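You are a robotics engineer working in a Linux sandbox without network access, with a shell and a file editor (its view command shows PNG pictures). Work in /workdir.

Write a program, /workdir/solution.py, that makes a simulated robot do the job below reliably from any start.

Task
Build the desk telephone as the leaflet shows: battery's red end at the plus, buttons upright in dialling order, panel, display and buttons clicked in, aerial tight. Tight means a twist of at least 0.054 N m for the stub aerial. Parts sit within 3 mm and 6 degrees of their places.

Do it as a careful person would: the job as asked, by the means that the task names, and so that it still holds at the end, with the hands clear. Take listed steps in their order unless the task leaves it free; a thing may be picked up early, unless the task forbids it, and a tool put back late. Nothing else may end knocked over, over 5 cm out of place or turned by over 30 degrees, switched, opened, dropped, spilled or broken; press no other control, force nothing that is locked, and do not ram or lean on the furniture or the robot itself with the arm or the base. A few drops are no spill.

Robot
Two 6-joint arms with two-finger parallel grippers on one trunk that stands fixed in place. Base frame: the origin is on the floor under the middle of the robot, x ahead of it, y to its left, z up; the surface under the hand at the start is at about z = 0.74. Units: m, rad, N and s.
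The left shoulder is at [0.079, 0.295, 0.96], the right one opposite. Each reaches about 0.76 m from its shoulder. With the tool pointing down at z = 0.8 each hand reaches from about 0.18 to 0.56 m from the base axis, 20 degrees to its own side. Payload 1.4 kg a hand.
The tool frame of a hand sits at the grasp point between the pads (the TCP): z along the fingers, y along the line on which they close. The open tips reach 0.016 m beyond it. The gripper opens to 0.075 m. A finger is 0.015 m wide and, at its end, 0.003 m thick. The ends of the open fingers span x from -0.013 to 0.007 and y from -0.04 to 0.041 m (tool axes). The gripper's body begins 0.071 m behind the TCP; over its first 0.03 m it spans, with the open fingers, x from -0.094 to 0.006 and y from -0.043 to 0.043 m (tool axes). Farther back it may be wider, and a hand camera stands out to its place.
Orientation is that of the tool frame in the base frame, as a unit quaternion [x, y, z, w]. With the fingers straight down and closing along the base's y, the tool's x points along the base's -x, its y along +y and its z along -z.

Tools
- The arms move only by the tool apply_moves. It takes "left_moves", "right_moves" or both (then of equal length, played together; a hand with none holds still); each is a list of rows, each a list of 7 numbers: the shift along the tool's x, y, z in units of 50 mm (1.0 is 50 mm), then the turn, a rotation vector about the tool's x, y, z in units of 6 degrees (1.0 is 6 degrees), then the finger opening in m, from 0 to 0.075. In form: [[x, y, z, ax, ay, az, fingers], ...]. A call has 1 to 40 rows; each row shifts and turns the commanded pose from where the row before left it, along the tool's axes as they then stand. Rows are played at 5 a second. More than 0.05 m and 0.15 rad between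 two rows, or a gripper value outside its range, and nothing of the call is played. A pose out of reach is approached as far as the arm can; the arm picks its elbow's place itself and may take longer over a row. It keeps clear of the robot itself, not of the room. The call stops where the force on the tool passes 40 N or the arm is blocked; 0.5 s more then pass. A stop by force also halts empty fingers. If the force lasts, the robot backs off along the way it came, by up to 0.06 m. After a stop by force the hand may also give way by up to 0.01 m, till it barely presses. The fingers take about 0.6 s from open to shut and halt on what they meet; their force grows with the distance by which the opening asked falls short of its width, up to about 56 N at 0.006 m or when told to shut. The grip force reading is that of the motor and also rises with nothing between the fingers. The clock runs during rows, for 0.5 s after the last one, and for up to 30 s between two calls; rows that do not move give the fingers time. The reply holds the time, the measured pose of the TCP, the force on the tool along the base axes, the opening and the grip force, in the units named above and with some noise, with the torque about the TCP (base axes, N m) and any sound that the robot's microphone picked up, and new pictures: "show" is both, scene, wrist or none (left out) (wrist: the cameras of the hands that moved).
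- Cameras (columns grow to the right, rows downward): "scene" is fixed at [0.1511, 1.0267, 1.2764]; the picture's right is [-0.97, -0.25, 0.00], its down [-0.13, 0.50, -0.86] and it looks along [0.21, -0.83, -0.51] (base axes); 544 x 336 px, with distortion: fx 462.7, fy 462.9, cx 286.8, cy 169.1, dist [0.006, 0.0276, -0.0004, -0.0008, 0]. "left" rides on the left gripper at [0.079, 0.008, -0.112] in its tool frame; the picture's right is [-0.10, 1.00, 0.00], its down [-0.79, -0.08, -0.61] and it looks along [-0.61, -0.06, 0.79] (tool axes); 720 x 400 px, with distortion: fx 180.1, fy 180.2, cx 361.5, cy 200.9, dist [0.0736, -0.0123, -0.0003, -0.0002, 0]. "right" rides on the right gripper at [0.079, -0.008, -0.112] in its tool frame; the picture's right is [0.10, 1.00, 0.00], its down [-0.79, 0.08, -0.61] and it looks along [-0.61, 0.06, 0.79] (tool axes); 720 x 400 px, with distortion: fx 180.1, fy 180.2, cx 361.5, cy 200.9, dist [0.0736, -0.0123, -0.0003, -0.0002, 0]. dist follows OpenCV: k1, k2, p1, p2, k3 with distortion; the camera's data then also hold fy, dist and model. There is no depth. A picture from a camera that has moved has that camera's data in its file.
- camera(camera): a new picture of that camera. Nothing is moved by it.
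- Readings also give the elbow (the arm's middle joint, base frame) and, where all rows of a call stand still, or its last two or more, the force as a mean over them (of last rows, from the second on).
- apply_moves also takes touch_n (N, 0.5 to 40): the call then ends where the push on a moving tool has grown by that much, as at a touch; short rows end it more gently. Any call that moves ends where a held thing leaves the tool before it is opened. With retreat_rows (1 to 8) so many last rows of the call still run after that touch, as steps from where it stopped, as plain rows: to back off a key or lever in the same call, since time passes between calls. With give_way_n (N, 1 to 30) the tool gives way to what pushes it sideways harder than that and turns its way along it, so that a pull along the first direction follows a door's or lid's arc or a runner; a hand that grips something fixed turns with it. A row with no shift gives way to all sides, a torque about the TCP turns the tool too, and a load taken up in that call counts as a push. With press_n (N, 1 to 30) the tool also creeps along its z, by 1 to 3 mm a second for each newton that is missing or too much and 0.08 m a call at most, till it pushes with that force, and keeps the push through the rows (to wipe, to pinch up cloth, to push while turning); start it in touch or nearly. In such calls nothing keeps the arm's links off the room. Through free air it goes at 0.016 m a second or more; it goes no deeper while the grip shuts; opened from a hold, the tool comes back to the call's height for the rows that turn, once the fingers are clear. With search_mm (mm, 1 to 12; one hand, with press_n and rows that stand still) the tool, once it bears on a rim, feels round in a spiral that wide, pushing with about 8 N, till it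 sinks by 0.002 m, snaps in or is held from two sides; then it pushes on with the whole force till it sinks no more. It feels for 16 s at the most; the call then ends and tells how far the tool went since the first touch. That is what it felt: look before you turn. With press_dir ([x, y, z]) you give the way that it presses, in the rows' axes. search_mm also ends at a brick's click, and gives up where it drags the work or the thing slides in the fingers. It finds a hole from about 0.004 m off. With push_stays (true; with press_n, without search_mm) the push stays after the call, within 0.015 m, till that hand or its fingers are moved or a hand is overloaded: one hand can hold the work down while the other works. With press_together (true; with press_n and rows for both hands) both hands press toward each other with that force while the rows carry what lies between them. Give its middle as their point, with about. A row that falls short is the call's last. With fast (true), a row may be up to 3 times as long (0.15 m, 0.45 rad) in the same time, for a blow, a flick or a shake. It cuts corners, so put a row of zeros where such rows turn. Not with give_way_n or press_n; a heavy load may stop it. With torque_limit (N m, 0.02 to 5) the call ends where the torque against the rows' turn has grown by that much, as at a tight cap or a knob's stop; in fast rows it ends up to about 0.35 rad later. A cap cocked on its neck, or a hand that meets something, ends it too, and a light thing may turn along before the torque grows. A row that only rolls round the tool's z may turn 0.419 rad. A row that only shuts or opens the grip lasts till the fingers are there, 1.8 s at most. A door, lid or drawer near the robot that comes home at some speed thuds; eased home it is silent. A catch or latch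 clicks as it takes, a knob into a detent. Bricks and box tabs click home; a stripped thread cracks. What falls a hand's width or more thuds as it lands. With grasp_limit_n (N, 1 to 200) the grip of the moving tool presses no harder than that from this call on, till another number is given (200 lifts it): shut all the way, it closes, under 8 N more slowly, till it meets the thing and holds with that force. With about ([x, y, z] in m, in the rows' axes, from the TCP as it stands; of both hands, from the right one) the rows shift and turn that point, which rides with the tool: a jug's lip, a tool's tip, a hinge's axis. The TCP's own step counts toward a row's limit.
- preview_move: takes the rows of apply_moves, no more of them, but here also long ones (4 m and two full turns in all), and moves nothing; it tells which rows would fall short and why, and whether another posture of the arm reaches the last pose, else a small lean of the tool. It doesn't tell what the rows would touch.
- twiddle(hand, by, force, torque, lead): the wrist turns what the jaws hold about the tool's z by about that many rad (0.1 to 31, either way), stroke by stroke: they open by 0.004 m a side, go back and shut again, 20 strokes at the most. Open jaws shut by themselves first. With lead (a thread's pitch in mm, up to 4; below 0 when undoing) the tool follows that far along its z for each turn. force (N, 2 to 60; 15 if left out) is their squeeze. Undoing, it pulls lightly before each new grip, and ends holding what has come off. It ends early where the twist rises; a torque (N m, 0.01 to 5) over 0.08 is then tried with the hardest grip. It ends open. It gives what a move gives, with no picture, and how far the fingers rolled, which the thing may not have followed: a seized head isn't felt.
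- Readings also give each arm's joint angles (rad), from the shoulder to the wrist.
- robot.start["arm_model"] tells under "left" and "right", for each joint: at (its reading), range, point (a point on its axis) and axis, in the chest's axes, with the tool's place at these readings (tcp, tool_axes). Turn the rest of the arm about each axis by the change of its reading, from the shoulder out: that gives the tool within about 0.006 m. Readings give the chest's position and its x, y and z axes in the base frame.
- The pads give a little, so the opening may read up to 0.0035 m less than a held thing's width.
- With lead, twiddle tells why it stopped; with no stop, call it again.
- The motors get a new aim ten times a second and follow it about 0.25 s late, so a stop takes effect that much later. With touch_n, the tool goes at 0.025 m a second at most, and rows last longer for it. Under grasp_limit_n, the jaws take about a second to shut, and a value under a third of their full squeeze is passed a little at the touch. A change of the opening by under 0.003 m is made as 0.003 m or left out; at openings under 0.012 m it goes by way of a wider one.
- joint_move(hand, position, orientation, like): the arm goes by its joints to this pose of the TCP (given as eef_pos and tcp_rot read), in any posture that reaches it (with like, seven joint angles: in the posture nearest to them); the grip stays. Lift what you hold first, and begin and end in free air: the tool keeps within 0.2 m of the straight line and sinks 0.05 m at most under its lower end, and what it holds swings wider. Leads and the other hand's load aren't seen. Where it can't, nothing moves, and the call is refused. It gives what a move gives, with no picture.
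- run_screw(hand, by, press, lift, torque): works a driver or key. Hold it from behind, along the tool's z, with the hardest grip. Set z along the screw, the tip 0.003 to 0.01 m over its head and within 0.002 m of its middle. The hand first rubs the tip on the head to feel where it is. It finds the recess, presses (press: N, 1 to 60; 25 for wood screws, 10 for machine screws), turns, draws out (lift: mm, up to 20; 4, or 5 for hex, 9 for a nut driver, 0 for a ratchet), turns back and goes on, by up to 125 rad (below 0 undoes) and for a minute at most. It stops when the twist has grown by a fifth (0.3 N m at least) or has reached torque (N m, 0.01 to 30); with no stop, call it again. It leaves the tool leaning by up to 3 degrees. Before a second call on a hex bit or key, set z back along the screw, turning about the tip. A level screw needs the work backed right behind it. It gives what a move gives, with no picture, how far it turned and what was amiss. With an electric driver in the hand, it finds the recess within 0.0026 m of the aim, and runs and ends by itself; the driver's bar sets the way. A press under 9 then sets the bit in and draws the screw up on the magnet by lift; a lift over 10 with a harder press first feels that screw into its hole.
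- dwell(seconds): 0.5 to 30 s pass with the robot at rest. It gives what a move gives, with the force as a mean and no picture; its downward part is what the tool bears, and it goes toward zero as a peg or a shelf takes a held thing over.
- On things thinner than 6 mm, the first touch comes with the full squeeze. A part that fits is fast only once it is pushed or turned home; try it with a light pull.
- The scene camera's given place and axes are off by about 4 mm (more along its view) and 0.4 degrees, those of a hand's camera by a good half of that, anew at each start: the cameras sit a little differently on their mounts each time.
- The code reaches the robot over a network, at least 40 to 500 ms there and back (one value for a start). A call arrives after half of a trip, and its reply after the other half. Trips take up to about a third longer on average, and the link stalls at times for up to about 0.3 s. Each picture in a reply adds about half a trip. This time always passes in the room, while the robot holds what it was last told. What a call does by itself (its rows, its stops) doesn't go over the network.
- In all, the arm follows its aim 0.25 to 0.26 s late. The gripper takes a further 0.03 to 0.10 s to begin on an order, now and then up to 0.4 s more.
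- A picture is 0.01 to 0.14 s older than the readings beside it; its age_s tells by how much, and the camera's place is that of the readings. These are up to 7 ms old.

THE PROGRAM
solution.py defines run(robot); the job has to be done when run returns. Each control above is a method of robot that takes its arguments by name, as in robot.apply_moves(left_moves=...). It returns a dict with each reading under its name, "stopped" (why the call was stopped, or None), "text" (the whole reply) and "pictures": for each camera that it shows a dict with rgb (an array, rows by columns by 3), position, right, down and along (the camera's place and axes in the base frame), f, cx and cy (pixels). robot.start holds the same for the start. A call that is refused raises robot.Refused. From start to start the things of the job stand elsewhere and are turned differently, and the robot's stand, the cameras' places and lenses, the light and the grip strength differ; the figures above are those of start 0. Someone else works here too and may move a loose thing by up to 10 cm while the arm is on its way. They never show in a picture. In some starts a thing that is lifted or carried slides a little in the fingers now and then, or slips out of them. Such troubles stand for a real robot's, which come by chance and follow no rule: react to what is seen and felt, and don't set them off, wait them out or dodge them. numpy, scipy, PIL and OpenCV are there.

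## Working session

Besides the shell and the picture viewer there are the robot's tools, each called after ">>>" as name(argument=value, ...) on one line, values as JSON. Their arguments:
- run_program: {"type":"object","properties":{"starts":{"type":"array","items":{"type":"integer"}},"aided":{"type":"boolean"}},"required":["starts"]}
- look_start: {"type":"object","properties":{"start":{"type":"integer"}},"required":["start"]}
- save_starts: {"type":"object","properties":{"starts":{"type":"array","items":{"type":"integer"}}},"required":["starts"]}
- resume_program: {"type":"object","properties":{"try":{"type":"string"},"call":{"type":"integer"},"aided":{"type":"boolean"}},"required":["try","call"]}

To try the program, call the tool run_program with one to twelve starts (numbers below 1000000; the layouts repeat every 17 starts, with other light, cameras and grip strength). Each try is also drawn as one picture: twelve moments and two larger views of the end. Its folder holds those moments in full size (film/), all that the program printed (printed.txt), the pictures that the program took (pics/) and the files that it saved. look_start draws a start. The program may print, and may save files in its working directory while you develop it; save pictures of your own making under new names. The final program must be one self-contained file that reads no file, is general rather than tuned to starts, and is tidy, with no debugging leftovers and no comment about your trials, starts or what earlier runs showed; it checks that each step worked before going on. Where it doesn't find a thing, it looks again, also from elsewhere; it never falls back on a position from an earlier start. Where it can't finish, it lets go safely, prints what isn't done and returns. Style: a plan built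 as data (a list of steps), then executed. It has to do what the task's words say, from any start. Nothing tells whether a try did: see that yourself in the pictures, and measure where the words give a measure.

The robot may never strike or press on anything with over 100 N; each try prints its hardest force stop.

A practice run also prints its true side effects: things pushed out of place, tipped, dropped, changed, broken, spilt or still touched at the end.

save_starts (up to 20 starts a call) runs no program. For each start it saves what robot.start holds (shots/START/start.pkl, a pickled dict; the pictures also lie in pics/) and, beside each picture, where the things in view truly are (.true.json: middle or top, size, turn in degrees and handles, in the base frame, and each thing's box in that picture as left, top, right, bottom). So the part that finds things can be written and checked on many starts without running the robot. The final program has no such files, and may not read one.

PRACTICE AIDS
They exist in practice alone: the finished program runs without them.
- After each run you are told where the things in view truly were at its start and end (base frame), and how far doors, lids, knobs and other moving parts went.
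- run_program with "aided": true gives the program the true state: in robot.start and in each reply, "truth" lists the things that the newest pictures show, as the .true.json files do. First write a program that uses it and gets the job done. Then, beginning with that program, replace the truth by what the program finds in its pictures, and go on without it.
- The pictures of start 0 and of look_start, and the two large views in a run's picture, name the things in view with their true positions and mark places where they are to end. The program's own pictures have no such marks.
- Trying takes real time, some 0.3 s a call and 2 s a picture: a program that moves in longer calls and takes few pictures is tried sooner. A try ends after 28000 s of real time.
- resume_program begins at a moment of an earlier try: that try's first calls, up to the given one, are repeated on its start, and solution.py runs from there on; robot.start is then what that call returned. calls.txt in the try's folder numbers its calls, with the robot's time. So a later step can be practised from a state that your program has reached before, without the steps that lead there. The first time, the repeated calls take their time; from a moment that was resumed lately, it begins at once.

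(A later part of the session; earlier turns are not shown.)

```bash
cd /workdir; cat src/i_room.py src/j_world.py src/l_route.py
```

```text
# ---------------------------------------------------------------- keeping clear of things

STAND = 0.16, 0.857  # how far ahead and how high the robot's own platform reaches


class Relief:
    """How high things stand over each millimetre of the table, also with every thing grown sideways."""

    size = np.array([1100, 1500])
    growths = {"fine": 2, "coarse": 11, "links": 45}

    def __init__(self, mat, bodies, columns=()):
        self.origin = mat.T[:2, 3] - [0.6, 0.75]
        ahead, left = np.ix_(*(self.origin[k] + np.arange(self.size[k]) * MM for k in (0, 1)))
        x, y = ahead - mat.T[0, 3], left - mat.T[1, 3]
        table = np.where((abs(x) < 0.175) & (abs(y) < 0.43), MAT_TOP, MAT_TOP - MAT_THICKNESS)
        leaflet = np.clip((x - 0.21) * 1.75, 0, 0.28) * (abs(y) < 0.22)
        wall, clutter, stand = 2.0 * (y < -0.565), 0.12 * (y > 0.58), 0.12 * ((ahead < STAND[0]) & (abs(left) < 0.44))
        heights = (table + leaflet + wall + clutter + stand).astype(np.float32)
        outlines = [apply(body.T, corners) for body in bodies for corners in body.shape.corners] + list(columns)
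        for corners in sorted(outlines, key=lambda points: points[:, 2].max()):
            cv2.fillConvexPoly(heights, cv2.convexHull(np.array(self.cells(corners)[::-1], np.int32).T.copy()),
                               float(corners[:, 2].max()))
        self.maps = {name: cv2.dilate(heights, np.ones((2 * grow + 1,) * 2, np.uint8))
                     for name, grow in self.growths.items()}

    def cells(self, points):
        return tuple(np.clip(np.rint((points[..., k] - self.origin[k]) / MM), 0, self.size[k] - 1).astype(np.int32)
                     for k in (0, 1))

    def over(self, name, poses, points):
        """For each pose, the least height of the points (given in its axes) over what is below them."""
        placed = (points.astype(np.float32) @ poses[:, :3, :3].transpose(0, 2, 1).astype(np.float32)
                  + poses[:, None, :3, 3].astype(np.float32))
        return (placed[..., 2] - self.maps[name][self.cells(placed)]).min(1)

    def links_clear(self, chain, q):
        frames, spots = chain.links(q), chain.points
        least = [self.over("links", frames[link], np.array(points)) for link, points in (
            (3, np.linspace(spots[2], spots[3], 5)), (4, [spots[3], 2 * spots[4] - chain.wrist]),
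            (6, [chain.wrist, (2 * chain.wrist + chain.tool[:3, 3]) / 3]))]
        return np.min(least, axis=0) - 0.045

    def clearance(self, arm, tools, q, opening, fine=True):
        """How high each of the tool's poses keeps the arm over everything, less the margins its bulkier parts need."""
        fingers, body = hand_points(round(opening / MM))
        read = arm.chain.forward(q)
        corners = body @ read[:, :3, :3].transpose(0, 2, 1) + read[:, None, :3, 3]
        off_stand = np.linalg.norm(np.maximum(corners[..., ::2] - STAND, 0), axis=-1).min(1) - 0.02
        return np.min([self.over("fine" if fine else "coarse", tools, fingers), self.over("coarse", tools, body) - 0.004,
                       self.links_clear(arm.chain, q), off_stand], axis=0)


# ---------------------------------------------------------------- what is where

BORNE_OUT = 0.38  # the share of a thing's edges that a picture shows at the least where the thing truly is


def blueness(view):
    return view.blue * 300


def laid_flat(shape, T):
    """T set down on the mat, on the side that is nearest to being the lowest."""
    axis = np.argmax(abs(T[2, :3]))
    upward = T[:3, axis] * np.sign(T[2, axis])
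    if shape is AERIAL.shape and axis < 2:
        upward = unit(UP - T[2, 2] * T[:3, 2]) - np.tan(2.5 * DEG) * T[:3, 2]
    turn = rotation(unit(np.cross(upward, UP)) * angle_between(upward, UP) * DEG) @ T[:3, :3]
    middle = apply(T, shape.middle)
    return pose(np.r_[(middle - turn @ shape.middle)[:2], MAT_TOP - (shape.hull @ turn[2]).min()], turn)


class World:
    """The mat, the parts and the arms, all in a frame that is tied to the mat."""

    def __init__(self, robot):
        self.robot, self.sounds = robot, Sounds()
        self.arms = {side: Arm(robot, side, self.sounds) for side in ("left", "right")}
        self.parts = all_parts()
        self.phone = self.parts["base"]
        self.mat = Body(MAT, shift(0.48, 0.03, MAT_TOP))
        self.fixtures = []
        self.daring = 0  # by how many steps the margins for grips are cut

    def find_mat(self, arm, picture, read):
        """Finds the mat in a hand's picture from high above."""
        view = View(picture)
        view.blocked = gripper_mask(view, read, arm.width)
        self.mat.T = shift(*-overlap(view, self.mat, spread([120, 120, 1], 0.1))[:2]) @ self.mat.T
        for _ in range(2):
            self.mat.T = shift(*(view.T - self.locate(arm, picture, read, False).T)[:2, 3]) @ self.mat.T

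    def find_fingers(self, arm, views):
        """Learns how the hand's camera sits on the gripper, from pictures of the open fingers."""
        fingers = Body(gripper(round(OPEN / MM)), np.eye(4), spread(3, 0.25))
        adjust([view.from_hand(arm.mount) for view in views], [fingers], (6, 4, 3, 2, 1.5, 1))
        arm.mount = inverse(fingers.T) @ arm.mount
        arm.calibration.move_tool(fingers.T)

    def lying(self, but=()):
        """The parts that are known to lie on the table."""
        held = [arm.held for arm in self.arms.values()]
        return [part for part in self.parts.values()
                if part.T is not None and not part.fitted and part not in held and part not in but]

    def other(self, arm):
        return self.arms["left" if arm.side == "right" else "right"]

    def join(self, part):
        """Lets a part that is home count as one with the phone."""
        part.T, part.fitted = self.phone.T @ part.seat, True
        self.phone.shape = self.phone.shape.joined(part.shape, part.seat)
        self.sounds.clear()
        if part.kind is PANEL:
            self.phone.kind = CASED

    def missing(self):
        return [part for part in self.parts.values() if part.T is None]

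    def relief(self, arm, but=()):
        """What stands in an arm's way while the other one is at rest, and wherever a lost part may be."""
        columns = [apply(RESTS[self.other(arm).side], hand_points(75)[1] * 1.3) + UP] if arm else []
        for part in self.missing():
            if part.last_seen is not None:
                outline = circle(*part.last_seen[:2], 0.11 + part.shape.radius)
                columns.append(np.c_[outline, np.full(len(outline), MAT_TOP + max(0.02, part.shape.high[2]))])
        return Relief(self.mat, self.lying(but) + self.fixtures, columns)

    def locate(self, arm, picture, read, learn=True):
        """Works out from the mat and the parts where a hand's picture was taken, and lets the arm learn from that."""
        view = View(picture)
        view.source = arm, picture, read
        tool, doubt = arm.calibration.truth(read)
        expected = view.T = tool @ arm.mount
        A = lever(tool, view.T)
        view.blocked = gripper_mask(view, tool, arm.width)
        view.blockers = self.lying() + ([Body(arm.held.shape, tool @ arm.hold)] if arm.held else [])
        view.doubt = 4 * A @ doubt @ A.T + spread(2, 0.3)
        if np.trace(doubt[3:, 3:]) > (0.5 * DEG) ** 2:
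            view.T = nudge(view.T, overlap(view, self.mat, view.doubt / 2))
        adjust([view], [self.mat], (4, 3, 2), blueness, {view: expected})
        adjust([view], [self.mat], (2, 1.5, 1, 1), believed={view: expected})
        view.mat_tone = self.mat_tone(view)
        phone = self.sight_parts(view, expected)
        fitted = view.T
        if learn:
            information = np.linalg.inv(view.sure) - np.linalg.inv(view.doubt)
            unbiased = nudge(view.T, np.linalg.solve(information + np.linalg.inv(spread(100, 20)),
                                                     np.linalg.solve(view.doubt, gap(view.T, expected))))
            arm.calibration.learn(read, unbiased @ inverse(arm.mount), A.T @ information @ A)
            view.T = arm.calibration.truth(read)[0] @ arm.mount
        if phone:
            self.phone.T, self.phone.leeway = view.T @ inverse(fitted) @ phone.T, phone.sure
        view.doubt = None
        return view

    def locate_anew(self, sources):
        """Locates earlier pictures once more, from the beginning and with the parts that are now known."""
        for arm in self.arms.values():
            arm.calibration = Calibration(arm.chain)
        return [self.locate(*source) for source in sources]

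    def mat_tone(self, view):
        """The colour that the mat has in a picture."""
        points = apply(self.mat.T, grid(np.arange(-0.16, 0.17, 0.01), np.arange(-0.42, 0.43, 0.01), [0]))
        points = points[view.shows(points)]
        points = points[np.argsort(np.linalg.norm(points - view.T[:3, 3], axis=1))[:1200]][None]
        if not points.size:
            raise Trouble("the mat is not in sight")
        blue = view.sample(points, view.blue)[0]
        return np.median(view.sample(points, view.tones)[0, blue >= 0.6 * np.percentile(blue, 90)], axis=0)

    def sight_parts(self, view, expected):
        """Fits a picture to the mat and the parts nearby at once, and notes in `view.support` how well it bears out
        those that it shows. Returns the phone as seen, or None if that doesn't show."""
        marks = {part: Body(part.shape, part.T, part.leeway) for part in self.lying()
                 if np.linalg.norm(part.middle - view.T[:3, 3]) < 0.27 + part.shape.radius}
        trial, phone = copy.copy(view), marks.get(self.phone)
        trial.blockers = [marks.get(body, body) for body in view.blockers]
        if phone:
            planar = np.diag([1.0, 1, 0, 0, 0, 1])
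            phone.T = laid_flat(phone.shape, phone.T)
            phone.doubt = planar @ phone.doubt @ planar + spread(0.3, [0.15, 0.15, 0.1])
        believed = {trial: expected, **{body: body.T for body in marks.values()}}
        shifts = grid(np.arange(-3, 4), np.arange(-8, 9), [0], [0], [0], [0]) * MM
        scores = -(shifts @ np.linalg.inv(view.sure + spread(1.5, 5)) * shifts).sum(1)
        scores += sum(agreement([trial], body, shifts, 8)[0] for body in marks.values() if body is not phone)
        trial.T = nudge(trial.T, -shifts[scores.argmax()])
        if phone:
            change, gain, amount = snap([trial], phone, 7)
            A = lever(view.T, phone.T)
            likely = change @ np.linalg.solve(phone.doubt + A @ view.sure @ A.T, change) < 12
            if amount > 60 and gain > 0.03 and (likely or gain * amount > 25):
                phone.T = nudge(phone.T, change)
                phone.doubt = phone.doubt + spread([5, 5, 0], [0, 0, 3]) * (not likely)
        supports, amounts = adjust([trial], [*marks.values(), self.mat], (2, 2, 1.5, 1, 1), believed=believed)
        view.support = {part: support for part, support, amount in zip(marks, supports, amounts)
                        if amount > (60 if part is self.phone else 16)}
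        note('      seen mat %.2f' % supports[-1], (shifts[scores.argmax()][:2] / MM), 'cam', mmdeg(gap(trial.T, expected)), ' '.join('%s:%d' % (p.name.split()[-1][:4], 100 * v) for p, v in view.support.items()), phone and mmdeg(gap(phone.T, believed[phone]))[[0, 1, 5]])  #D
        view.T, view.sure = trial.T, trial.sure
        return phone if view.support.get(self.phone, 0) > BORNE_OUT else None

    def look(self, arm, free=True):
        """Takes and locates a picture, reads the buttons in it and notes which parts it does not bear out.

        Only a hand that is `free` of anything fixed learns from it.
        """
        arm.command([], 1, show="wrist")
        if free:
            arm.mend_aim()
        view = self.locate(arm, arm.reply["pictures"][arm.side], arm.read, free)
        for part, support in view.support.items():
            part.misses = 0 if support > BORNE_OUT else part.misses + 1
            if part.kind is BUTTON and support > BORNE_OUT and part.margins[1] < 3 * CERTAIN:
                read_button(view, part)
        return view

    def on_phone(self, part):
        return (part is not self.phone and self.phone.T is not None and covered([self.phone], part.middle[None])[0]
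                and apply(part.T, part.shape.hull)[:, 2].min() > MAT_TOP + 0.003)

    def resting(self, part):
        """The ways in which a part may rest about where it is believed: on the phone, on the mat, aslant on the mat's
        edge or beside it. Also returns by how much (mm) their heights are in doubt."""
        if self.on_phone(part):
            return [part.T], 1.5
        shape, T = part.shape, shift(z=part.raised) @ laid_flat(part.shape, part.T)
        middle = apply(T, shape.middle) - self.mat.T[:3, 3]
        beyond = abs(middle[:2]) - MAT.high[:2]
        outward = np.eye(3)[beyond.argmax()] * np.sign(middle)
        reaches = (apply(T, shape.hull) - self.mat.T[:3, 3]) @ outward - MAT.high[beyond.argmax()]
        if beyond.max() < -0.008 or reaches.max() < 0.003:
            return [T], 0.4
        edge = self.mat.T[:3, 3] + middle * [1, 1, 0] - outward * beyond.max()
        slant = np.cross(UP, outward) * np.arcsin(min(0.5, MAT_THICKNESS / reaches.max()))
        aslant = pose(edge, rotation(slant)) @ shift(*-edge) @ T
        aslant = shift(*(apply(T, shape.middle) - apply(aslant, shape.middle))[:2]) @ aslant
        ways = (T, beyond.max() < 0.004), (aslant, reaches.min() < 0), (shift(z=-MAT_THICKNESS) @ T, reaches.min() > -0.004)
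        return [way for way, possible in ways if possible], 2.0

    def refit(self, part, views, reach=6, as_before=False):
        """Fits a lying part to the pictures, near where it is believed and, if `as_before`, resting as it did.
        Returns how well they bear it out."""
        ways, give = ([part.T], 0.4) if as_before else self.resting(part)
        radius, fits = part.shape.radius / MM, []
        for part.T in ways:
            part.T = nudge(part.T, snap(views, part, reach + 3 * (give > 1.5))[0])
            A = lever(pose(part.middle), part.T)
            part.doubt = A @ spread([4, 4, give], [60 * give / radius, 60 * give / radius, 200 / radius]) @ A.T
            fits.append((adjust(views, [part], (2, 2, 1.5, 1, 1))[0][0], part.T))
        (support, part.T), part.doubt = max(fits, key=lambda fit: fit[0]), None
        part.trust(1)
        return support

    def travel(self, arm, goal):
        """Takes the hand, with what it holds, over everything else to a pose in free air."""
        arm.mend_aim()
        relief, start, routes = self.relief(arm), arm.T, []
        outward = unit((start[:3, 3] + goal[:3, 3] - 2 * arm.chain.points[0]) * [1, 1, 0])
        load = apply(arm.hold, arm.held.shape.points[::4]) if arm.held else None
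        lowest = min(start[2, 3], goal[2, 3])
        for inward, rise in sorted(itertools.product((0, 0.03, 0.08), (0, 0.015, 0.03, 0.05, 0.08, 0.12, 0.17)), key=sum):
            corners = np.array([start, *(shift(*-inward * outward[:2], max(0, lowest + rise - T[2, 3])) @ T
                                         for T in (start, goal)), goal])
            q, room = arm.calibration.postures(corners)
            if room[1:].min() < -0.1 or inward and corners[1:3, 0, 3].min() < 0.24:
                continue
            legs = [np.linspace(a, b, 2 + int(abs(b - a).max() / 0.04)) for a, b in zip(q, q[1:])]
            tools = arm.calibration.model(legs[1], False)
            free = relief.clearance(arm, tools, legs[1], max(arm.opening, arm.width), False).min()
            if arm.held:
                free = min(free, relief.over("coarse", tools, load).min())
            routes.append((max(free, -0.2), legs))
            if free > 0.012:
                break
        if not routes:
            raise Trouble(f"the {arm.side} arm can't get there")
        aims = []
        for leg in max(routes, key=lambda route: route[0])[1]:
            if abs(leg[-1] - leg[0]).max() > 0.003:
                aims += spaced(arm.chain.forward(leg)) + [arm.chain.forward(leg[-1])]
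        arm.command(aims + [arm.calibration.reading(goal)])


def spaced(poses):
    """Some of a close sequence of poses, the last among them, about a row apart."""
    lengths = np.cumsum([0] + [max(np.linalg.norm(step[:3]) / 0.04, np.linalg.norm(step[3:]) / 0.12)
                               for step in map(gap, poses[1:], poses)])
    marks = np.linspace(0, lengths[-1], 2 + int(lengths[-1]))[1:]
    index = np.clip(np.searchsorted(lengths, marks), 1, len(poses) - 1)
    return [nudge(poses[k], gap(poses[k], poses[k - 1]) * (mark - lengths[k]) / (lengths[k] - lengths[k - 1]))
            for mark, k in zip(marks, index)]


# ---------------------------------------------------------------- choosing grips, and places to grip anew

HOVER = 0.03
Hop = collections.namedtuple("Hop", "cost arm start grip end release")


class Stuck(Trouble):
    """No grip will do for a part as things lie."""


def effort(world, arm, relief, kind, poses, spare, seated=False):
    """For each pose of a part and each of its grips, what it costs the arm to hold it so (inf where it can't).

    The fingers are taken to stand `spare` (m) wider than the part.
    """
    tools = poses[:, None] @ kind.tools
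    lean = np.degrees(np.arccos(np.clip(-tools[..., 2, 2], -1, 1)))
    steepest = 60 if kind is AERIAL and not seated else 46 if not seated else 2 if kind is AERIAL else 32
    steepest, costs = steepest + 4 * world.daring * (steepest > 2), np.full(lean.shape, np.inf)
    rise = shift(z=0.055 if kind is AERIAL and seated else HOVER)
    for width in np.unique(kind.widths):
        index = np.nonzero((lean < steepest) & (abs(tools[..., 2, 1]) < 0.4) & (kind.widths == width))
        q, room = arm.calibration.postures(tools[index])
        room += 0.04 * world.daring
        index, q, room = tuple(i[room > 0.02] for i in index), q[room > 0.02], room[room > 0.02]
        if len(q):
            room = np.minimum(room, arm.calibration.postures(rise @ tools[index])[1] + 0.04 * world.daring)
            free = relief.clearance(arm, tools[index], q, min(OPEN, width + spare)) + 0.0015 * world.daring
            cost = ((1.0 if seated else 0.4) * (lean[index] / 40) ** 2 + 8 * np.maximum(0, 0.25 - room) ** 2
                    + 0.3 * np.maximum(0, 1 - free / 0.004) + kind.costs[index[1]])
            costs[index] = np.where((room > 0.0) & (free > (-0.001 if seated else 0.0005)), cost, np.inf)
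    return costs


def free_places(world, relief, part):
    """Poses on the mat where the part can be set down: as it lies now, or on a side that is nearer to upright."""
    shape = part.shape
    now = laid_flat(shape, part.T)
    sides = [laid_flat(shape, T) for T in (np.eye(4), spin("x", 90), spin("x", -90))]
    sides = [now] * int(now[2, 2] < 0.5) + sides[:3 if now[2, 2] < -0.5 else 1]
    step, turn = (0.025, 20) if part.kind in (BUTTON, AERIAL, SPEAKER) else (0.015, 15)
    spots = grid(np.arange(-0.15, 0.1, step), np.arange(-0.405, 0.41, step)) + world.mat.T[:2, 3]
    turns = np.array([spin("z", yaw) for yaw in range(0, 360, turn)])
    poses = (np.array([shift(x, y, MAT_TOP) for x, y in spots])[:, None] @ turns).reshape(-1, 4, 4)
    places = []
    for side in sides:
        side = shift(*-apply(side, shape.middle)[:2]) @ side
        outline = apply(side, grid(*(np.linspace(a, b, 2 + int((b - a) / 0.02)) for a, b in zip(shape.low, shape.high))))
        outline = np.unique(np.round(outline * [1, 1, 0], 4), axis=0)
        borne = outline * (0.4 if part.kind in (BOARD, DISPLAY) else 1.0)
        corners = borne @ poses[:, :3, :3].transpose(0, 2, 1) + poses[:, None, :3, 3] - world.mat.T[:3, 3]
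        on_mat = (abs(corners[..., :2]) < MAT.high[:2] + (0.006 if part is world.phone else -0.008)).all((1, 2))
        places.append(poses[on_mat & (relief.over("coarse", poses, outline) > -MM)] @ shift(z=-MAT_TOP) @ side)
    return np.concatenate(places)


def toppling(kind, costs):
    """Setting-down costs, given that a part may be let go leaning a little. Also returns the grips to pose by."""
    options = costs[:, kind.neighbours] + kind.tilts / 40
    return options.min(2), kind.neighbours[np.arange(costs.shape[1]), options.argmin(2)]


def first_hop(world, part, goal, seated=True):
    """The first of the fewest and easiest carries that bring a part to a goal.

    `start` and `end` are the part's poses before and after the carry. `release` is None if that ends at
    the goal, else the grip whose tool pose is used to set the part down.
    """
    kind, arms = part.kind, list(world.arms.values())
    reliefs = [world.relief(arm, but=[part]) for arm in arms]
    starts, goals = part.T @ kind.twins, goal @ kind.twins

    def table(poses, spare, seated=False):
        return np.array([effort(world, arm, relief, kind, poses, spare, seated) for arm, relief in zip(arms, reliefs)])

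    picking, ending = table(starts, 0.012), table(goals, 0.007, seated)
    holding, ends, releases = ending.min(1), goals[ending.argmin(1)], np.full(ending.shape[::2], -1)
    if (picking.min(1) + holding).min() > 1.8:
        places = free_places(world, world.relief(None, but=[part]), part)
        spots = places[:, :2, 3]
        detour = np.linalg.norm(spots - part.T[:2, 3], axis=1) + np.linalg.norm(spots - goal[:2, 3], axis=1)
        crowded = reliefs[0].maps["links"][reliefs[0].cells(places[:, :3, 3])] > MAT_TOP + MM
        taking = table(places, 0.012)
        setting, posed = map(np.array, zip(*(toppling(kind, costs) for costs in taking)))
        for _ in range(3):
            onward = (taking + holding[:, None]).min((0, 2))
            if len(kind.twins) > 2:
                spot = np.unique(spots.round(3), axis=0, return_inverse=True)[1]
                onward = minimum(onward, spot, spot)
            total = setting + (onward + 1.0 + detour + 0.15 * crowded)[:, None]
            best, better = total.argmin(1), total.min(1) < holding
            holding = np.minimum(holding, total.min(1))
            ends[better] = places[best[better]]
            releases[better] = np.take_along_axis(posed, best[:, None], 1)[:, 0][better]
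    total = picking + holding[:, None]
    a, twin, grip = np.unravel_index(total.argmin(), total.shape)
    if not np.isfinite(total.min()):
        raise Stuck(f"no way is open to move the {part.name}")
    return Hop(total.min(), arms[a], starts[twin], grip, ends[a, grip], releases[a, grip] if releases[a, grip] >= 0 else None)


def bench_place(world):
    """The place for the base where the hands get at all the seats most easily, or None if it is best left alone."""
    phone, arms = world.phone, list(world.arms.values())
    bare = Relief(world.mat, [])
    places = np.concatenate([[phone.T], free_places(world, world.relief(None, but=[phone]), phone)])
    costs = np.zeros(len(places))
    for name in ("aerial", "speaker", "battery", "board", "panel", "display", "handset",
                 "button 1", "button call", "button *", "button #"):
        part, open_ = world.parts[name], np.isfinite(costs)
        weight = 3 if part.kind is BUTTON else 1
        seats = places[open_] @ part.seat
        twins = part.kind.twins[::max(1, len(part.kind.twins) // 8)]
        efforts = np.array([[effort(world, arm, bare, part.kind, seats @ twin, 0.007, True).min(1) for twin in twins]
                            for arm in arms])
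        if part.kind is AERIAL:
            efforts = np.maximum(efforts, np.roll(efforts, 1, axis=1))
        costs[open_] += weight * efforts.min((0, 1))
    note('bench', len(places), 'now %.2f' % costs[0], 'best', np.sort(costs)[:3])  #D
    costs[1:] += 0.7 + np.linalg.norm(places[1:, :2, 3] - phone.T[:2, 3], axis=1)
    order = np.argsort(costs)
    firsts = np.unique([round(yaw_of(T)) for T in places[order]], return_index=True)[1]
    best, board = (np.inf, 0), world.parts["board"]
    for k in order[np.sort(firsts)][:10]:
        if costs[k] >= best[0]:
            break
        try:
            cost = costs[k] + (first_hop(world, phone, places[k], False).cost if k else 0)
            phone.T = places[k]
            best = min(best, (cost + first_hop(world, board, phone.T @ board.seat).cost, k))
            note('   choice', k, places[k][:2, 3], round(yaw_of(places[k])), round(costs[k], 2), round(cost, 2), best)  #D
        except Stuck:
            continue
        finally:
            phone.T = places[0]
    k = best[1] if np.isfinite(best[0]) else order[0]
    return places[k] if k else None
```

```bash
cd /workdir; cat src/m_look.py src/n_skills.py
```

```text
# ---------------------------------------------------------------- looking round, and looking for what has gone astray

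# For the right hand, and mirrored for the left: from the mat's middle ahead and sideways (m), height, yaw, pitch
SURVEY = [(-0.06, -0.26, 0.89, 0, -10), (0.0, -0.34, 0.86, -60, 0), (0.03, -0.30, 0.85, 10, 20),
          (-0.03, -0.29, 0.85, 85, -10), (-0.09, -0.16, 0.85, -60, -15), (0.02, -0.12, 0.85, 25, 10),
          (-0.06, -0.06, 0.86, 75, -5)]
OUTLOOKS = np.array([spin("z", yaw) @ spin("y", 180 - pitch) for yaw in range(0, 360, 30) for pitch in (0, 25, 45)])
LARGE_TO_SMALL = BASE, CASED, PANEL, HANDSET, BOARD, DISPLAY, BATTERY, SPEAKER, AERIAL, BUTTON


def clear_way(world, arm):
    """Sends the other arm to its rest."""
    other = world.other(arm)
    if np.linalg.norm(other.T[:3, 3] - RESTS[other.side][:3, 3]) > 0.04:
        world.travel(other, RESTS[other.side])


def viewpoint(world, arm, ahead, sideways, height, yaw, pitch):
    """The tool's pose for a look at the mat, drawn toward the shoulder as far as the reach demands."""
    wanted = flat_pose(*(world.mat.T[:2, 3] + [ahead, sideways]), height, yaw) @ spin("y", 180 - pitch)
    homeward = np.r_[0.33, arm.chain.points[0, 1], height] - wanted[:3, 3]
    poses = np.array([shift(*share * homeward) @ wanted for share in np.linspace(0, 1, 21)])
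    q, room = arm.calibration.postures(poses)
    free = world.relief(arm).clearance(arm, poses, q, OPEN, False)
    return poses[np.argmax((room > 0.1) & (free > 0.02))]


def look_round(world, arm):
    """Pictures of an arm's half of the mat from several viewpoints, with the fingers open."""
    clear_way(world, arm)
    arm.opening, mirror, views = OPEN, -1 if arm.side == "left" else 1, []
    for ahead, sideways, height, yaw, pitch in SURVEY:
        world.travel(arm, viewpoint(world, arm, ahead, sideways * mirror, height, yaw * mirror, pitch))
        views.append(world.look(arm))
    return views


def sharpness(arm, relief, cameras, points, normals):
    """How many pixels a millimetre of each spot's surface takes up for each pose of a hand's camera (0 if hidden)."""
    sights = cameras[:, None, :3, 3] - points
    local = -sights @ cameras[:, :3, :3]
    depth = np.maximum(local[..., 2], 0.01)
    inside = (abs(local[..., 0]) < 1.45 * depth) & (abs(local[..., 1]) < 0.85 * depth)
    sharp = inside * np.maximum((unit(sights) * normals).sum(-1) - 0.2, 0) / 0.8 * 0.18 / depth
    index = np.nonzero(sharp > 0.3)
    hidden = gripper(round(OPEN / MM)).hides(arm.mount[:3, 3], apply(arm.mount, local[index]), 0.008)
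    for way in (0.004, 0.012, 0.02, 0.03, 0.045) if relief else ():
        passed = (points + 0.004 * normals)[index[1]] + way * unit(sights[index])
        hidden |= passed[:, 2] - 0.003 * (1 - normals[index[1], 2]) < relief.maps["fine"][relief.cells(passed)]
    sharp[index] *= ~hidden
    return sharp * (sharp > 0.3)


def look_at(world, points, normals=UP, weights=1.0, before=(), enough=1.0):
    """A picture that shows spots well, the first of them for sure, and not from where those `before` were taken.

    Sharper than `enough` pixels a millimetre they need not be. Returns None if no hand can take one.
    """
    normals, choices = np.broadcast_to(normals, points.shape), []
    steps = np.arange(-4, 5) * 0.03
    eyes = grid(steps, steps, MAT_TOP + np.array([0.06, 0.08, 0.11, 0.145, 0.18, 0.23])) + points[0] * [1, 1, 0]
    novelty = np.prod([np.ones(len(eyes))] + [ramp(np.linalg.norm(eyes - view.T[:3, 3], axis=1), 0.01, 0.07)
                                               for view in before], axis=0)
    for arm in world.arms.values():
        relief = world.relief(arm)
        cameras = np.tile(OUTLOOKS @ arm.mount, (len(eyes), 1, 1, 1))
        cameras[..., :3, 3] = eyes[:, None]
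        cameras = cameras.reshape(-1, 4, 4)
        sharp = np.minimum(sharpness(arm, relief if normals[0, 2] < 0.5 else None, cameras, points, normals), enough)
        scores = (sharp ** 2 * weights).sum(1) * (sharp[:, 0] > 0.55 * min(1.0, enough)) * novelty.repeat(len(OUTLOOKS))
        tools = cameras[scores > 0] @ inverse(arm.mount)
        near = arm.chain.solve(tools)[1] > -0.1
        tools, scores = tools[near], scores[scores > 0][near]
        scores *= 1 - 0.3 * np.linalg.norm(tools[:, :3, 3] - arm.T[:3, 3], axis=1) - 0.1 * (1 + tools[:, 2, 2])
        for index in np.array_split(np.argsort(-scores), len(scores) // 600 + 1) if len(scores) else ():
            q, room = arm.calibration.postures(tools[index])
            fit = index[(room > 0.08) & (relief.clearance(arm, tools[index], q, OPEN, False) > 0.012)]
            if len(fit):
                choices.append((scores[fit[0]], arm, tools[fit[0]]))
                break
    if not choices:
        return None
    _, arm, tool = max(choices, key=lambda choice: choice[0])
    clear_way(world, arm)
    arm.opening = OPEN
    world.travel(arm, tool)
    return world.look(arm)


def find_missing(world, finder):
    for kind in LARGE_TO_SMALL:
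        parts = [part for part in world.missing() if part.kind is kind]
        if parts:
            finder.find(parts)


def search(world, views, middle=None, span=1.0):
    """Looks for the missing parts in some pictures, and in further ones of the likeliest places."""
    for closer in range(4):
        finder = Finder(world, views, middle, span)
        find_missing(world, finder)
        if not world.missing() or closer == 3:
            return
        for place, *_ in finder.candidates(world.missing()[0].kind, 1 + closer)[-2:]:
            view = look_at(world, np.r_[place, MAT_TOP + 0.01][None], before=views)
            views = views + [view] * bool(view)


def seek(world):
    """Finds the parts that have gone astray: round where they last were, and else all over the table."""
    for part in world.missing():
        if part.T is None and part.last_seen is not None:
            print(f"Looking for the {part.name}.")
            spots = np.r_[[(0, 0, 0)], grid(*[(-0.09, -0.03, 0.03, 0.09)] * 2, [0])] + [*part.last_seen[:2], MAT_TOP]
            views, weights = [], np.ones(len(spots))
            for _ in range(3):
                view = look_at(world, spots, weights=weights, before=views, enough=0.8)
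                if view:
                    views.append(view)
                    weights *= np.where(view.shows(spots) & ~view.hidden(spots), 0.4, 1)
            if views:
                search(world, views, part.last_seen, 0.13)
    if world.missing():
        search(world, [view for arm in world.arms.values() for view in look_round(world, arm)])
    if world.missing():
        raise Trouble("can't find the " + ", the ".join(part.name for part in world.missing()))


def account(world):
    """Makes sure of the parts that the latest pictures have not borne out."""
    for _ in range(6):
        for part in world.lying():
            if part.misses:
                near = part.middle
                view = look_at(world, near[None], enough=1.1 if part.shape.radius < 0.05 else 0.8)
                support = world.refit(part, [view]) * painted(part, [view]) ** 0.5 if view else 0.0
                note(' check', part.name, '%.2f' % support, (part.middle - near) / MM)  #D
                part.misses = 0
                if support < 0.45:
                    part.lose(near)
        if not world.missing():
            return
        seek(world)


def study(world, name):
    """Reads the loose buttons till it is clear which one has that name and which way it lies, as far as they show."""
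    views = collections.defaultdict(list)
    while True:
        name_buttons(world)
        doubtful = [part for part in world.lying() if part.kind is BUTTON and part.margins[1] < CERTAIN]
        if world.parts[name] not in doubtful:
            return
        faces = [(part, part.T @ flip) for part in doubtful for flip in FLIPS[:1 if part.margins[0] > CERTAIN else 3:2]]
        faces = [(part, T) for part, T in faces if T[2, 2] > -0.5]
        waiting = [(part, T) for part, T in faces if len(views[part, tuple(T[:3, 2].round())]) < 2]
        if not waiting:
            return
        part, top = max(waiting, key=lambda face: (face[0].name == name, face[0].margins[0]))
        tried, tops = views[part, tuple(top[:3, 2].round())], np.array([top] + [T for _, T in faces])
        view = look_at(world, tops[:, :3, 3] + 0.017 * tops[:, :3, 2], tops[:, :3, 2], np.r_[3, np.ones(len(faces))],
                       tried, 1.4)
        note(' study', part.name, np.round(part.margins), len(doubtful), 'seen' if view else 'no view')  #D
        tried += [view] if view else [None, None]


def survey(world):
    """Finds the mat and every part on it, and learns how the arms and their cameras truly sit."""
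    start = world.robot.start
    world.find_mat(world.arms["left"], start["pictures"]["left"], tool_reading(start, "left"))
    views = []
    for arm in world.arms.values():
        views += look_round(world, arm)
        world.find_fingers(arm, views[-len(SURVEY):])
    find_missing(world, Finder(world, views))
    for part in world.lying():
        part.trust(5)
    sources, views = [view.source for view in views], None
    views = world.locate_anew(sources)
    for part in world.parts.values():
        part.lose(None)
    search(world, views)
    seek(world)
    board = world.parts["board"]
    if abs(wrap(yaw_of(board.T) + 90)) > 90:
        board.T = board.T @ spin("z", 180)
    world.fixtures = [Body(rails_shape(), board.T)] if board.raised else []
    for view in views:
        view.blockers = world.lying()
        for part in view.blockers:
            if part.kind is BUTTON:
                read_button(view, part)


# ---------------------------------------------------------------- taking, setting down and fitting

TIGHT = 0.085  # the twist (N m) that the aerial is given, safely over the 0.054 asked for
THREAD = 6 * np.pi  # about how far (rad) it turns till then
RUN_UP = 4


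def headroom(part, T, tool):
    """How far the tool has to rise for the fingers to be well above a part at T."""
    return max(HOVER, apply(T, part.shape.hull)[:, 2].max() + 0.022 - apply(tool, (0, 0, TIP))[2])


def reach_for(world, arm, part, grip, opening):
    """Brings the open fingers round a lying part, with the tool at `grip` in the part's frame."""
    clear_way(world, arm)
    arm.opening = min(OPEN, opening)
    world.travel(arm, shift(z=headroom(part, part.T, part.T @ grip)) @ part.T @ grip)
    before = part.T
    support = world.refit(part, [world.look(arm)], as_before=True)
    note(' take', part.name, arm.side, 'lean %.0f' % angle_between(arm.T[:3, 2], -UP), 'sup %.2f' % support, mmdeg(gap(part.T, before)))  #D
    part.misses = 1
    if support < 0.45:
        part.T = before
        raise Trouble(f"the {part.name} is not where it was")
    goal = shift(z=0.0015 * min(2, part.fumbles)) @ part.T @ grip
    part.fumbles += 1
    arm.step(shift(z=0.010) @ goal)
    arm.settle(goal, 1.2, 1.2)


def take(world, part, hop):
    """Grips a lying part, learns how it sits in the fingers and lifts it a little."""
    arm, width, grip = hop.arm, part.kind.widths[hop.grip], part.kind.tools[hop.grip]
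    part.T = hop.start
    world.sounds.clear()
    reach_for(world, arm, part, grip, width + (0.03 if part.kind is AERIAL and part.T[2, 2] > 0.9 else 0.012))
    e = mmdeg(gap(arm.T, part.T @ grip))  #D
    arm.set_fingers(0, 4)
    if not -0.004 < arm.width - width < 0.0015:
        raise Trouble(f"the fingers missed the {part.name}")
    view = world.look(arm)
    off = gap(inverse(arm.T) @ part.T @ grip, np.eye(4)) * [1, 0, 1, 0, 1, 0]
    arm.held, arm.grip, arm.hold, part.fumbles = part, hop.grip, nudge(np.eye(4), off) @ inverse(grip), 0
    level = np.r_[np.cross(arm.T[2, :3], [0, 1, 0]), 0, 0, 0] * 1.5 * MM
    H = arm.hold  #D
    upright = np.r_[arm.T[2, :3], 0, 0, 0] * np.sqrt(arm.calibration.truth(arm.read)[1][2, 2])
    arm.hold, arm.clearness = arm.fit_held(view, arm.hold,
                                           spread(0.3, 0.4) + np.outer(level, level) + np.outer(upright, upright))
    note('   grip', e, 'w %.1f' % (arm.width / MM), 'sup %.2f' % arm.clearness, mmdeg(gap(arm.hold, H)), 'sz %.2f' % (arm.calibration.truth(arm.read)[1][2, 2] ** .5 / MM))  #D
    arm.lift(0.025)


def let_go(arm, spare):
    arm.ease()
    part, arm.held = arm.held, None
    arm.set_fingers(max(arm.width, part.kind.widths[arm.grip]) + spare + 0.018 * (part.kind is AERIAL))
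    arm.lift(headroom(part, arm.T @ arm.hold, arm.T))


def set_down(world, arm, tool):
    """Sets the held part down on the mat, with the tool about at that pose, and sees how it has come to lie."""
    part = arm.held

    def resting(T):
        return shift(z=MAT_TOP - apply(T @ arm.hold, part.shape.hull)[:, 2].min()) @ T

    world.travel(arm, shift(z=0.02) @ resting(tool))
    arm.watch_held(world.look(arm))
    arm.step(shift(z=0.004) @ resting(tool))
    arm.step(shift(z=-0.0005) @ resting(arm.T))
    note('   put', 'z %.1f' % ((arm.T[2, 3] - resting(arm.T)[2, 3]) / MM), arm.push, 'tilt %.0f' % angle_between((arm.T @ arm.hold)[:3, 2], UP))  #D
    part.T, part.raised, part.misses = laid_flat(part.shape, arm.T @ arm.hold), 0.0, 1
    part.trust(4)
    let_go(arm, 0.012)
    if part.T[2, 2] > 0.5:
        best = part.evidence.max(1, keepdims=True)
        part.evidence, part.margins = np.maximum(part.evidence, best - CERTAIN / 2), (0, 0)
    view, before = world.look(arm), part.T
    support = world.refit(part, [view])
    part.misses = int(support < 0.5)
    note('   lies %.2f' % support, mmdeg(gap(part.T, before)))  #D


def turn_in_place(world, part):
    """Pinches a long part askew where no hand can take it squarely, and turns it to point at that hand's shoulder."""
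    arms, kind, middle = list(world.arms.values()), part.kind, part.middle

    def about(degrees):
        return shift(*middle) @ spin("z", degrees) @ shift(*-middle)

    skews = np.repeat([-45, -35, -25, -15, 15, 25, 35, 45], len(kind.twins))
    poses = np.array([about(skew) for skew in skews]) @ part.T @ np.tile(kind.twins, (8, 1, 1))
    costs = np.array([effort(world, arm, world.relief(arm, but=[part]), kind, poses, 0.04) for arm in arms])
    costs += abs(skews[:, None]) / 100
    if not np.isfinite(costs.min()):
        raise Trouble(f"no hand can get at the {part.name}")
    a, k, grip = np.unravel_index(costs.argmin(), costs.shape)
    arm, outward = arms[a], middle - arms[a].chain.points[0]
    reach_for(world, arm, part, inverse(part.T) @ poses[k] @ kind.tools[grip], kind.widths[grip] + 0.04)
    arm.set_fingers(0, 5)
    turn = wrap(np.degrees(np.arctan2(outward[1], outward[0])) - yaw_of(arm.T), 180) + 0.2 * skews[k]
    note('   turn', skews[k], turn, arm.width, kind.widths[grip])  #D
    part.lose(middle)
    part.fumbles, start = 0, arm.T
    for share in (0.3, 0.6, 0.9, 1):
        arm.step(shift(z=0.004 * (share < 1)) @ about(share * turn) @ start, rest=1)
    arm.set_fingers(arm.width + 0.02)
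    arm.lift(0.05)


def insert(world, arm, place):
    """Brings the held part to its place in the phone's frame."""
    part, phone = arm.held, world.phone
    home = min(part.depth - 0.0022, 0.003)

    def above(height):
        return shift(z=height) @ phone.T @ place @ inverse(arm.hold)

    def sight(free=True):
        """Looks at the phone and the held part; returns how the part lies off its seat."""
        view = world.look(arm, free)
        if not arm.watch_held(view) and not world.sounds.clicked:
            raise Trouble(f"the {part.name} is no longer seen in the fingers")
        if free and phone.misses:
            raise Trouble("the base is not where it was")
        off = gap(view.T @ inverse(arm.mount) @ arm.hold, phone.T @ place)
        note('    sight off', mmdeg(off), 'push', arm.push)  #D
        return off

    world.travel(arm, above(part.depth + 0.016))
    sight()
    for attempt in range(5):
        arm.step(above(part.depth + 0.005), 0.008 * (attempt > 0))
        sight()
        n = world.robot.n  #D
        arm.settle(above(part.depth + 0.003), 0.6, 0.8, arm.hold[:3, 3])
        note('    settled in', world.robot.n - n, mmdeg(gap(arm.T @ arm.hold, above(part.depth + 0.003) @ arm.hold)))  #D
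        arm.step(shift(z=arm.error(above(part.depth - 0.0055), arm.hold[:3, 3])[2]) @ arm.T)
        note('    kin', mmdeg(gap(arm.T @ arm.hold, above(0) @ arm.hold)), extra(arm.reply))  #D
        arm.feel(lambda: arm.error(above(home), arm.hold[:3, 3])[2] > 0)
        off = sight(False)
        if world.sounds.clicked or off[2] < home + 0.0005 and np.hypot(*off[:2]) < 0.0025:
            return
        arm.lift(max(0.012, part.depth + 0.006 - off[2]))
    raise Trouble(f"the {part.name} does not go in")


def leave(world, part, arm):
    """Lets go of a part in its seat and makes sure, if need be from several sides, that it has stayed there."""
    phone = world.phone
    part.T, part.raised = phone.T @ part.seat, 0.0
    part.trust(3)
    let_go(arm, 0.007)
    views = [world.look(arm)]
    while True:
        part.T = phone.T @ part.seat
        support = world.refit(part, views, 4)
        off = gap(part.T, phone.T @ part.seat)
        note('   done', part.name, '%.2f' % support, mmdeg(off), world.sounds)  #D
        if world.sounds.clicked or support > BORNE_OUT and np.linalg.norm(off[:3]) < 0.0027 and np.linalg.norm(off[3:]) < 5 * DEG:
            return
        view = look_at(world, part.middle[None], before=views) if len(views) < 3 else None
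        if not view:
            part.misses = int(support < 0.5)
            raise Trouble(f"the {part.name} has not stayed in its seat")
        views.append(view)


def click_in(world, part):
    """Presses on a part in its seat with the shut fingertips till it clicks."""
    arms, poses = list(world.arms.values()), world.phone.T @ part.seat @ part.spot @ SPOT.twins
    reliefs = [world.relief(arm, but=[part]) for arm in arms]
    costs = np.array([effort(world, arm, relief, SPOT, poses, 0.0, True) for arm, relief in zip(arms, reliefs)])
    if not np.isfinite(costs.min()):
        raise Trouble(f"no hand can press on the {part.name}")
    a, twin, grip = np.unravel_index(costs.argmin(), costs.shape)
    arm, touch = arms[a], inverse(world.phone.T) @ poses[twin] @ SPOT.tools[grip]
    clear_way(world, arm)
    arm.opening = 0.0
    world.travel(arm, shift(z=HOVER) @ world.phone.T @ touch)
    for force in (28, 35):
        world.look(arm)
        arm.step(shift(z=0.012) @ world.phone.T @ touch)
        arm.settle(shift(z=0.007) @ world.phone.T @ touch, 1.5, 3)
        arm.step(shift(z=-0.006) @ arm.T)
        arm.press(force)
        arm.lift(HOVER)
        if world.sounds.clicked:
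            return
    raise Trouble(f"the {part.name} does not click in")


def widest_stroke(world, aerial):
    """The arm that has most room to turn the aerial, and its tool's poses in the phone's frame, in clockwise order."""
    seats, choices = aerial.seat @ AERIAL.twins[::-1], []
    for arm in world.arms.values():
        costs = effort(world, arm, world.relief(arm), AERIAL, world.phone.T @ seats, 0.018, True)[:, 0]
        for steps in range(2, 8):
            worst = np.max([np.roll(costs, -k) for k in range(steps + 1)], axis=0)
            choices.append((worst.min() + 3 / (steps - 0.7), arm, seats[worst.argmin()], 15 * steps))
    cost, arm, first, span = min(choices, key=lambda choice: choice[0])
    note('  strokes', arm.side, span, cost)  #D
    if not np.isfinite(cost):
        raise Trouble("no hand can turn the aerial")
    return arm, [first @ spin("z", -degrees) @ AERIAL.tools[0] for degrees in np.arange(0, span + 1, 2.5)]


def stroke(world, arm, tools, lag):
    """Grips the aerial afresh and turns it slowly through the tool's poses, but no farther than till it is tight.

    The open fingers first run up through a few of the poses, so that the joints' friction is steady when the twist is
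    felt. `lag`, by which the aim has to lead there, is kept up to date. Returns how far (rad) the aerial has turned,
    and whether the twist stopped it.
    """
    phone = world.phone

    def aims(poses):
        return [nudge(arm.calibration.reading(phone.T @ tool), lag) for tool in poses]

    for _ in range(4):
        turn = wrap(yaw_of(arm.T) - yaw_of(phone.T @ tools[0]))
        arm.command(aims([tools[0] @ spin("z", -share * turn) for share in (0.75, 0.5, 0.25)] + tools[:RUN_UP + 1]))
        world.look(arm)
        error = arm.error(phone.T @ tools[RUN_UP], (0, 0, TIP))
        note('   run up', (error / MM).round(1))  #D
        if np.linalg.norm(error * [1, 1, 0.5]) < 0.002:
            break
        lag[:3] += 0.8 * error
    arm.set_fingers(0, 4)
    if abs(arm.width - AERIAL.widths[0]) > 0.004:
        raise Trouble("the fingers missed the aerial")
    start, stopped = arm.T, False
    t0 = arm.reply[arm.side + '_wrist_torque'][2]  #D
    try:
        arm.command(aims(tools[RUN_UP + 1:]), torque_limit=TIGHT)
    except Halted:
        stopped = "torque" in str(arm.reply["stopped"])
    turned = wrap(yaw_of(start) - yaw_of(arm.T)) * DEG
    note('   stroke', '%.2f' % turned, '%.1f' % (world.parts['aerial'].screwed + turned), arm.width, t0, arm.reply[arm.side + '_wrist_torque'][2], arm.reply[arm.side + '_force'], str(arm.reply['stopped'])[:18], world.sounds)  #D
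    arm.set_fingers(AERIAL.widths[0] + 0.018)
    return turned, stopped


def screw_on(world):
    """Turns the aerial down on its stud, stroke by stroke, till several fresh grips in a row can turn it no farther."""
    aerial, phone = world.parts["aerial"], world.phone
    account(world)
    arm, tools = widest_stroke(world, aerial)
    rise, middle = shift(z=headroom(aerial, aerial.seat, tools[0])), tools[len(tools) // 2]
    clear_way(world, arm)
    arm.opening = AERIAL.widths[0] + 0.03
    world.travel(arm, rise @ phone.T @ middle)
    world.look(arm)
    arm.step(rise @ phone.T @ middle)
    arm.step(phone.T @ middle)
    lag, balks = gap(arm.aim, arm.read), 0
    for _ in range(15 + 600 // (len(tools) - RUN_UP)):
        turned, stopped = stroke(world, arm, tools, lag)
        aerial.screwed += turned
        balks = balks + 1 if stopped and turned < 0.2 else 0
        if balks >= (3 if aerial.screwed > THREAD - 1 else 6):
            return arm.lift(rise[2, 3])
    raise Trouble("the aerial does not come tight")


def put_aside(world, arm):
    """Sets the held part down at the nearest free place, or else where it was taken from."""
    part = arm.held
    arm.lift(0.025)
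    tool, part.T = part.T @ inverse(arm.hold), arm.T @ arm.hold
    places = free_places(world, world.relief(None), part)
    if len(places):
        costs, grips = toppling(part.kind, effort(world, arm, world.relief(arm), part.kind, places, 0.012))
        costs = costs[:, arm.grip] + np.linalg.norm(places[:, :2, 3] - part.T[:2, 3], axis=1)
        if np.isfinite(costs.min()):
            tool = places[costs.argmin()] @ part.kind.tools[grips[costs.argmin(), arm.grip]]
    set_down(world, arm, tool)


def recover(world):
    """Frees the hands after trouble: what they still hold is set down, and what they have lost counts as astray."""
    for arm in world.arms.values():
        if arm.held and world.sounds.clicked:
            let_go(arm, 0.007)
        elif arm.holding:
            put_aside(world, arm)
        elif arm.held:
            part, arm.held = arm.held, None
            part.lose(apply(arm.T @ arm.hold, part.shape.middle))
        if arm.T[2, 3] < MAT_TOP + 0.1:
            arm.ease()
            arm.set_fingers(max(arm.opening, arm.width + 0.008))
            arm.lift(0.04)
```

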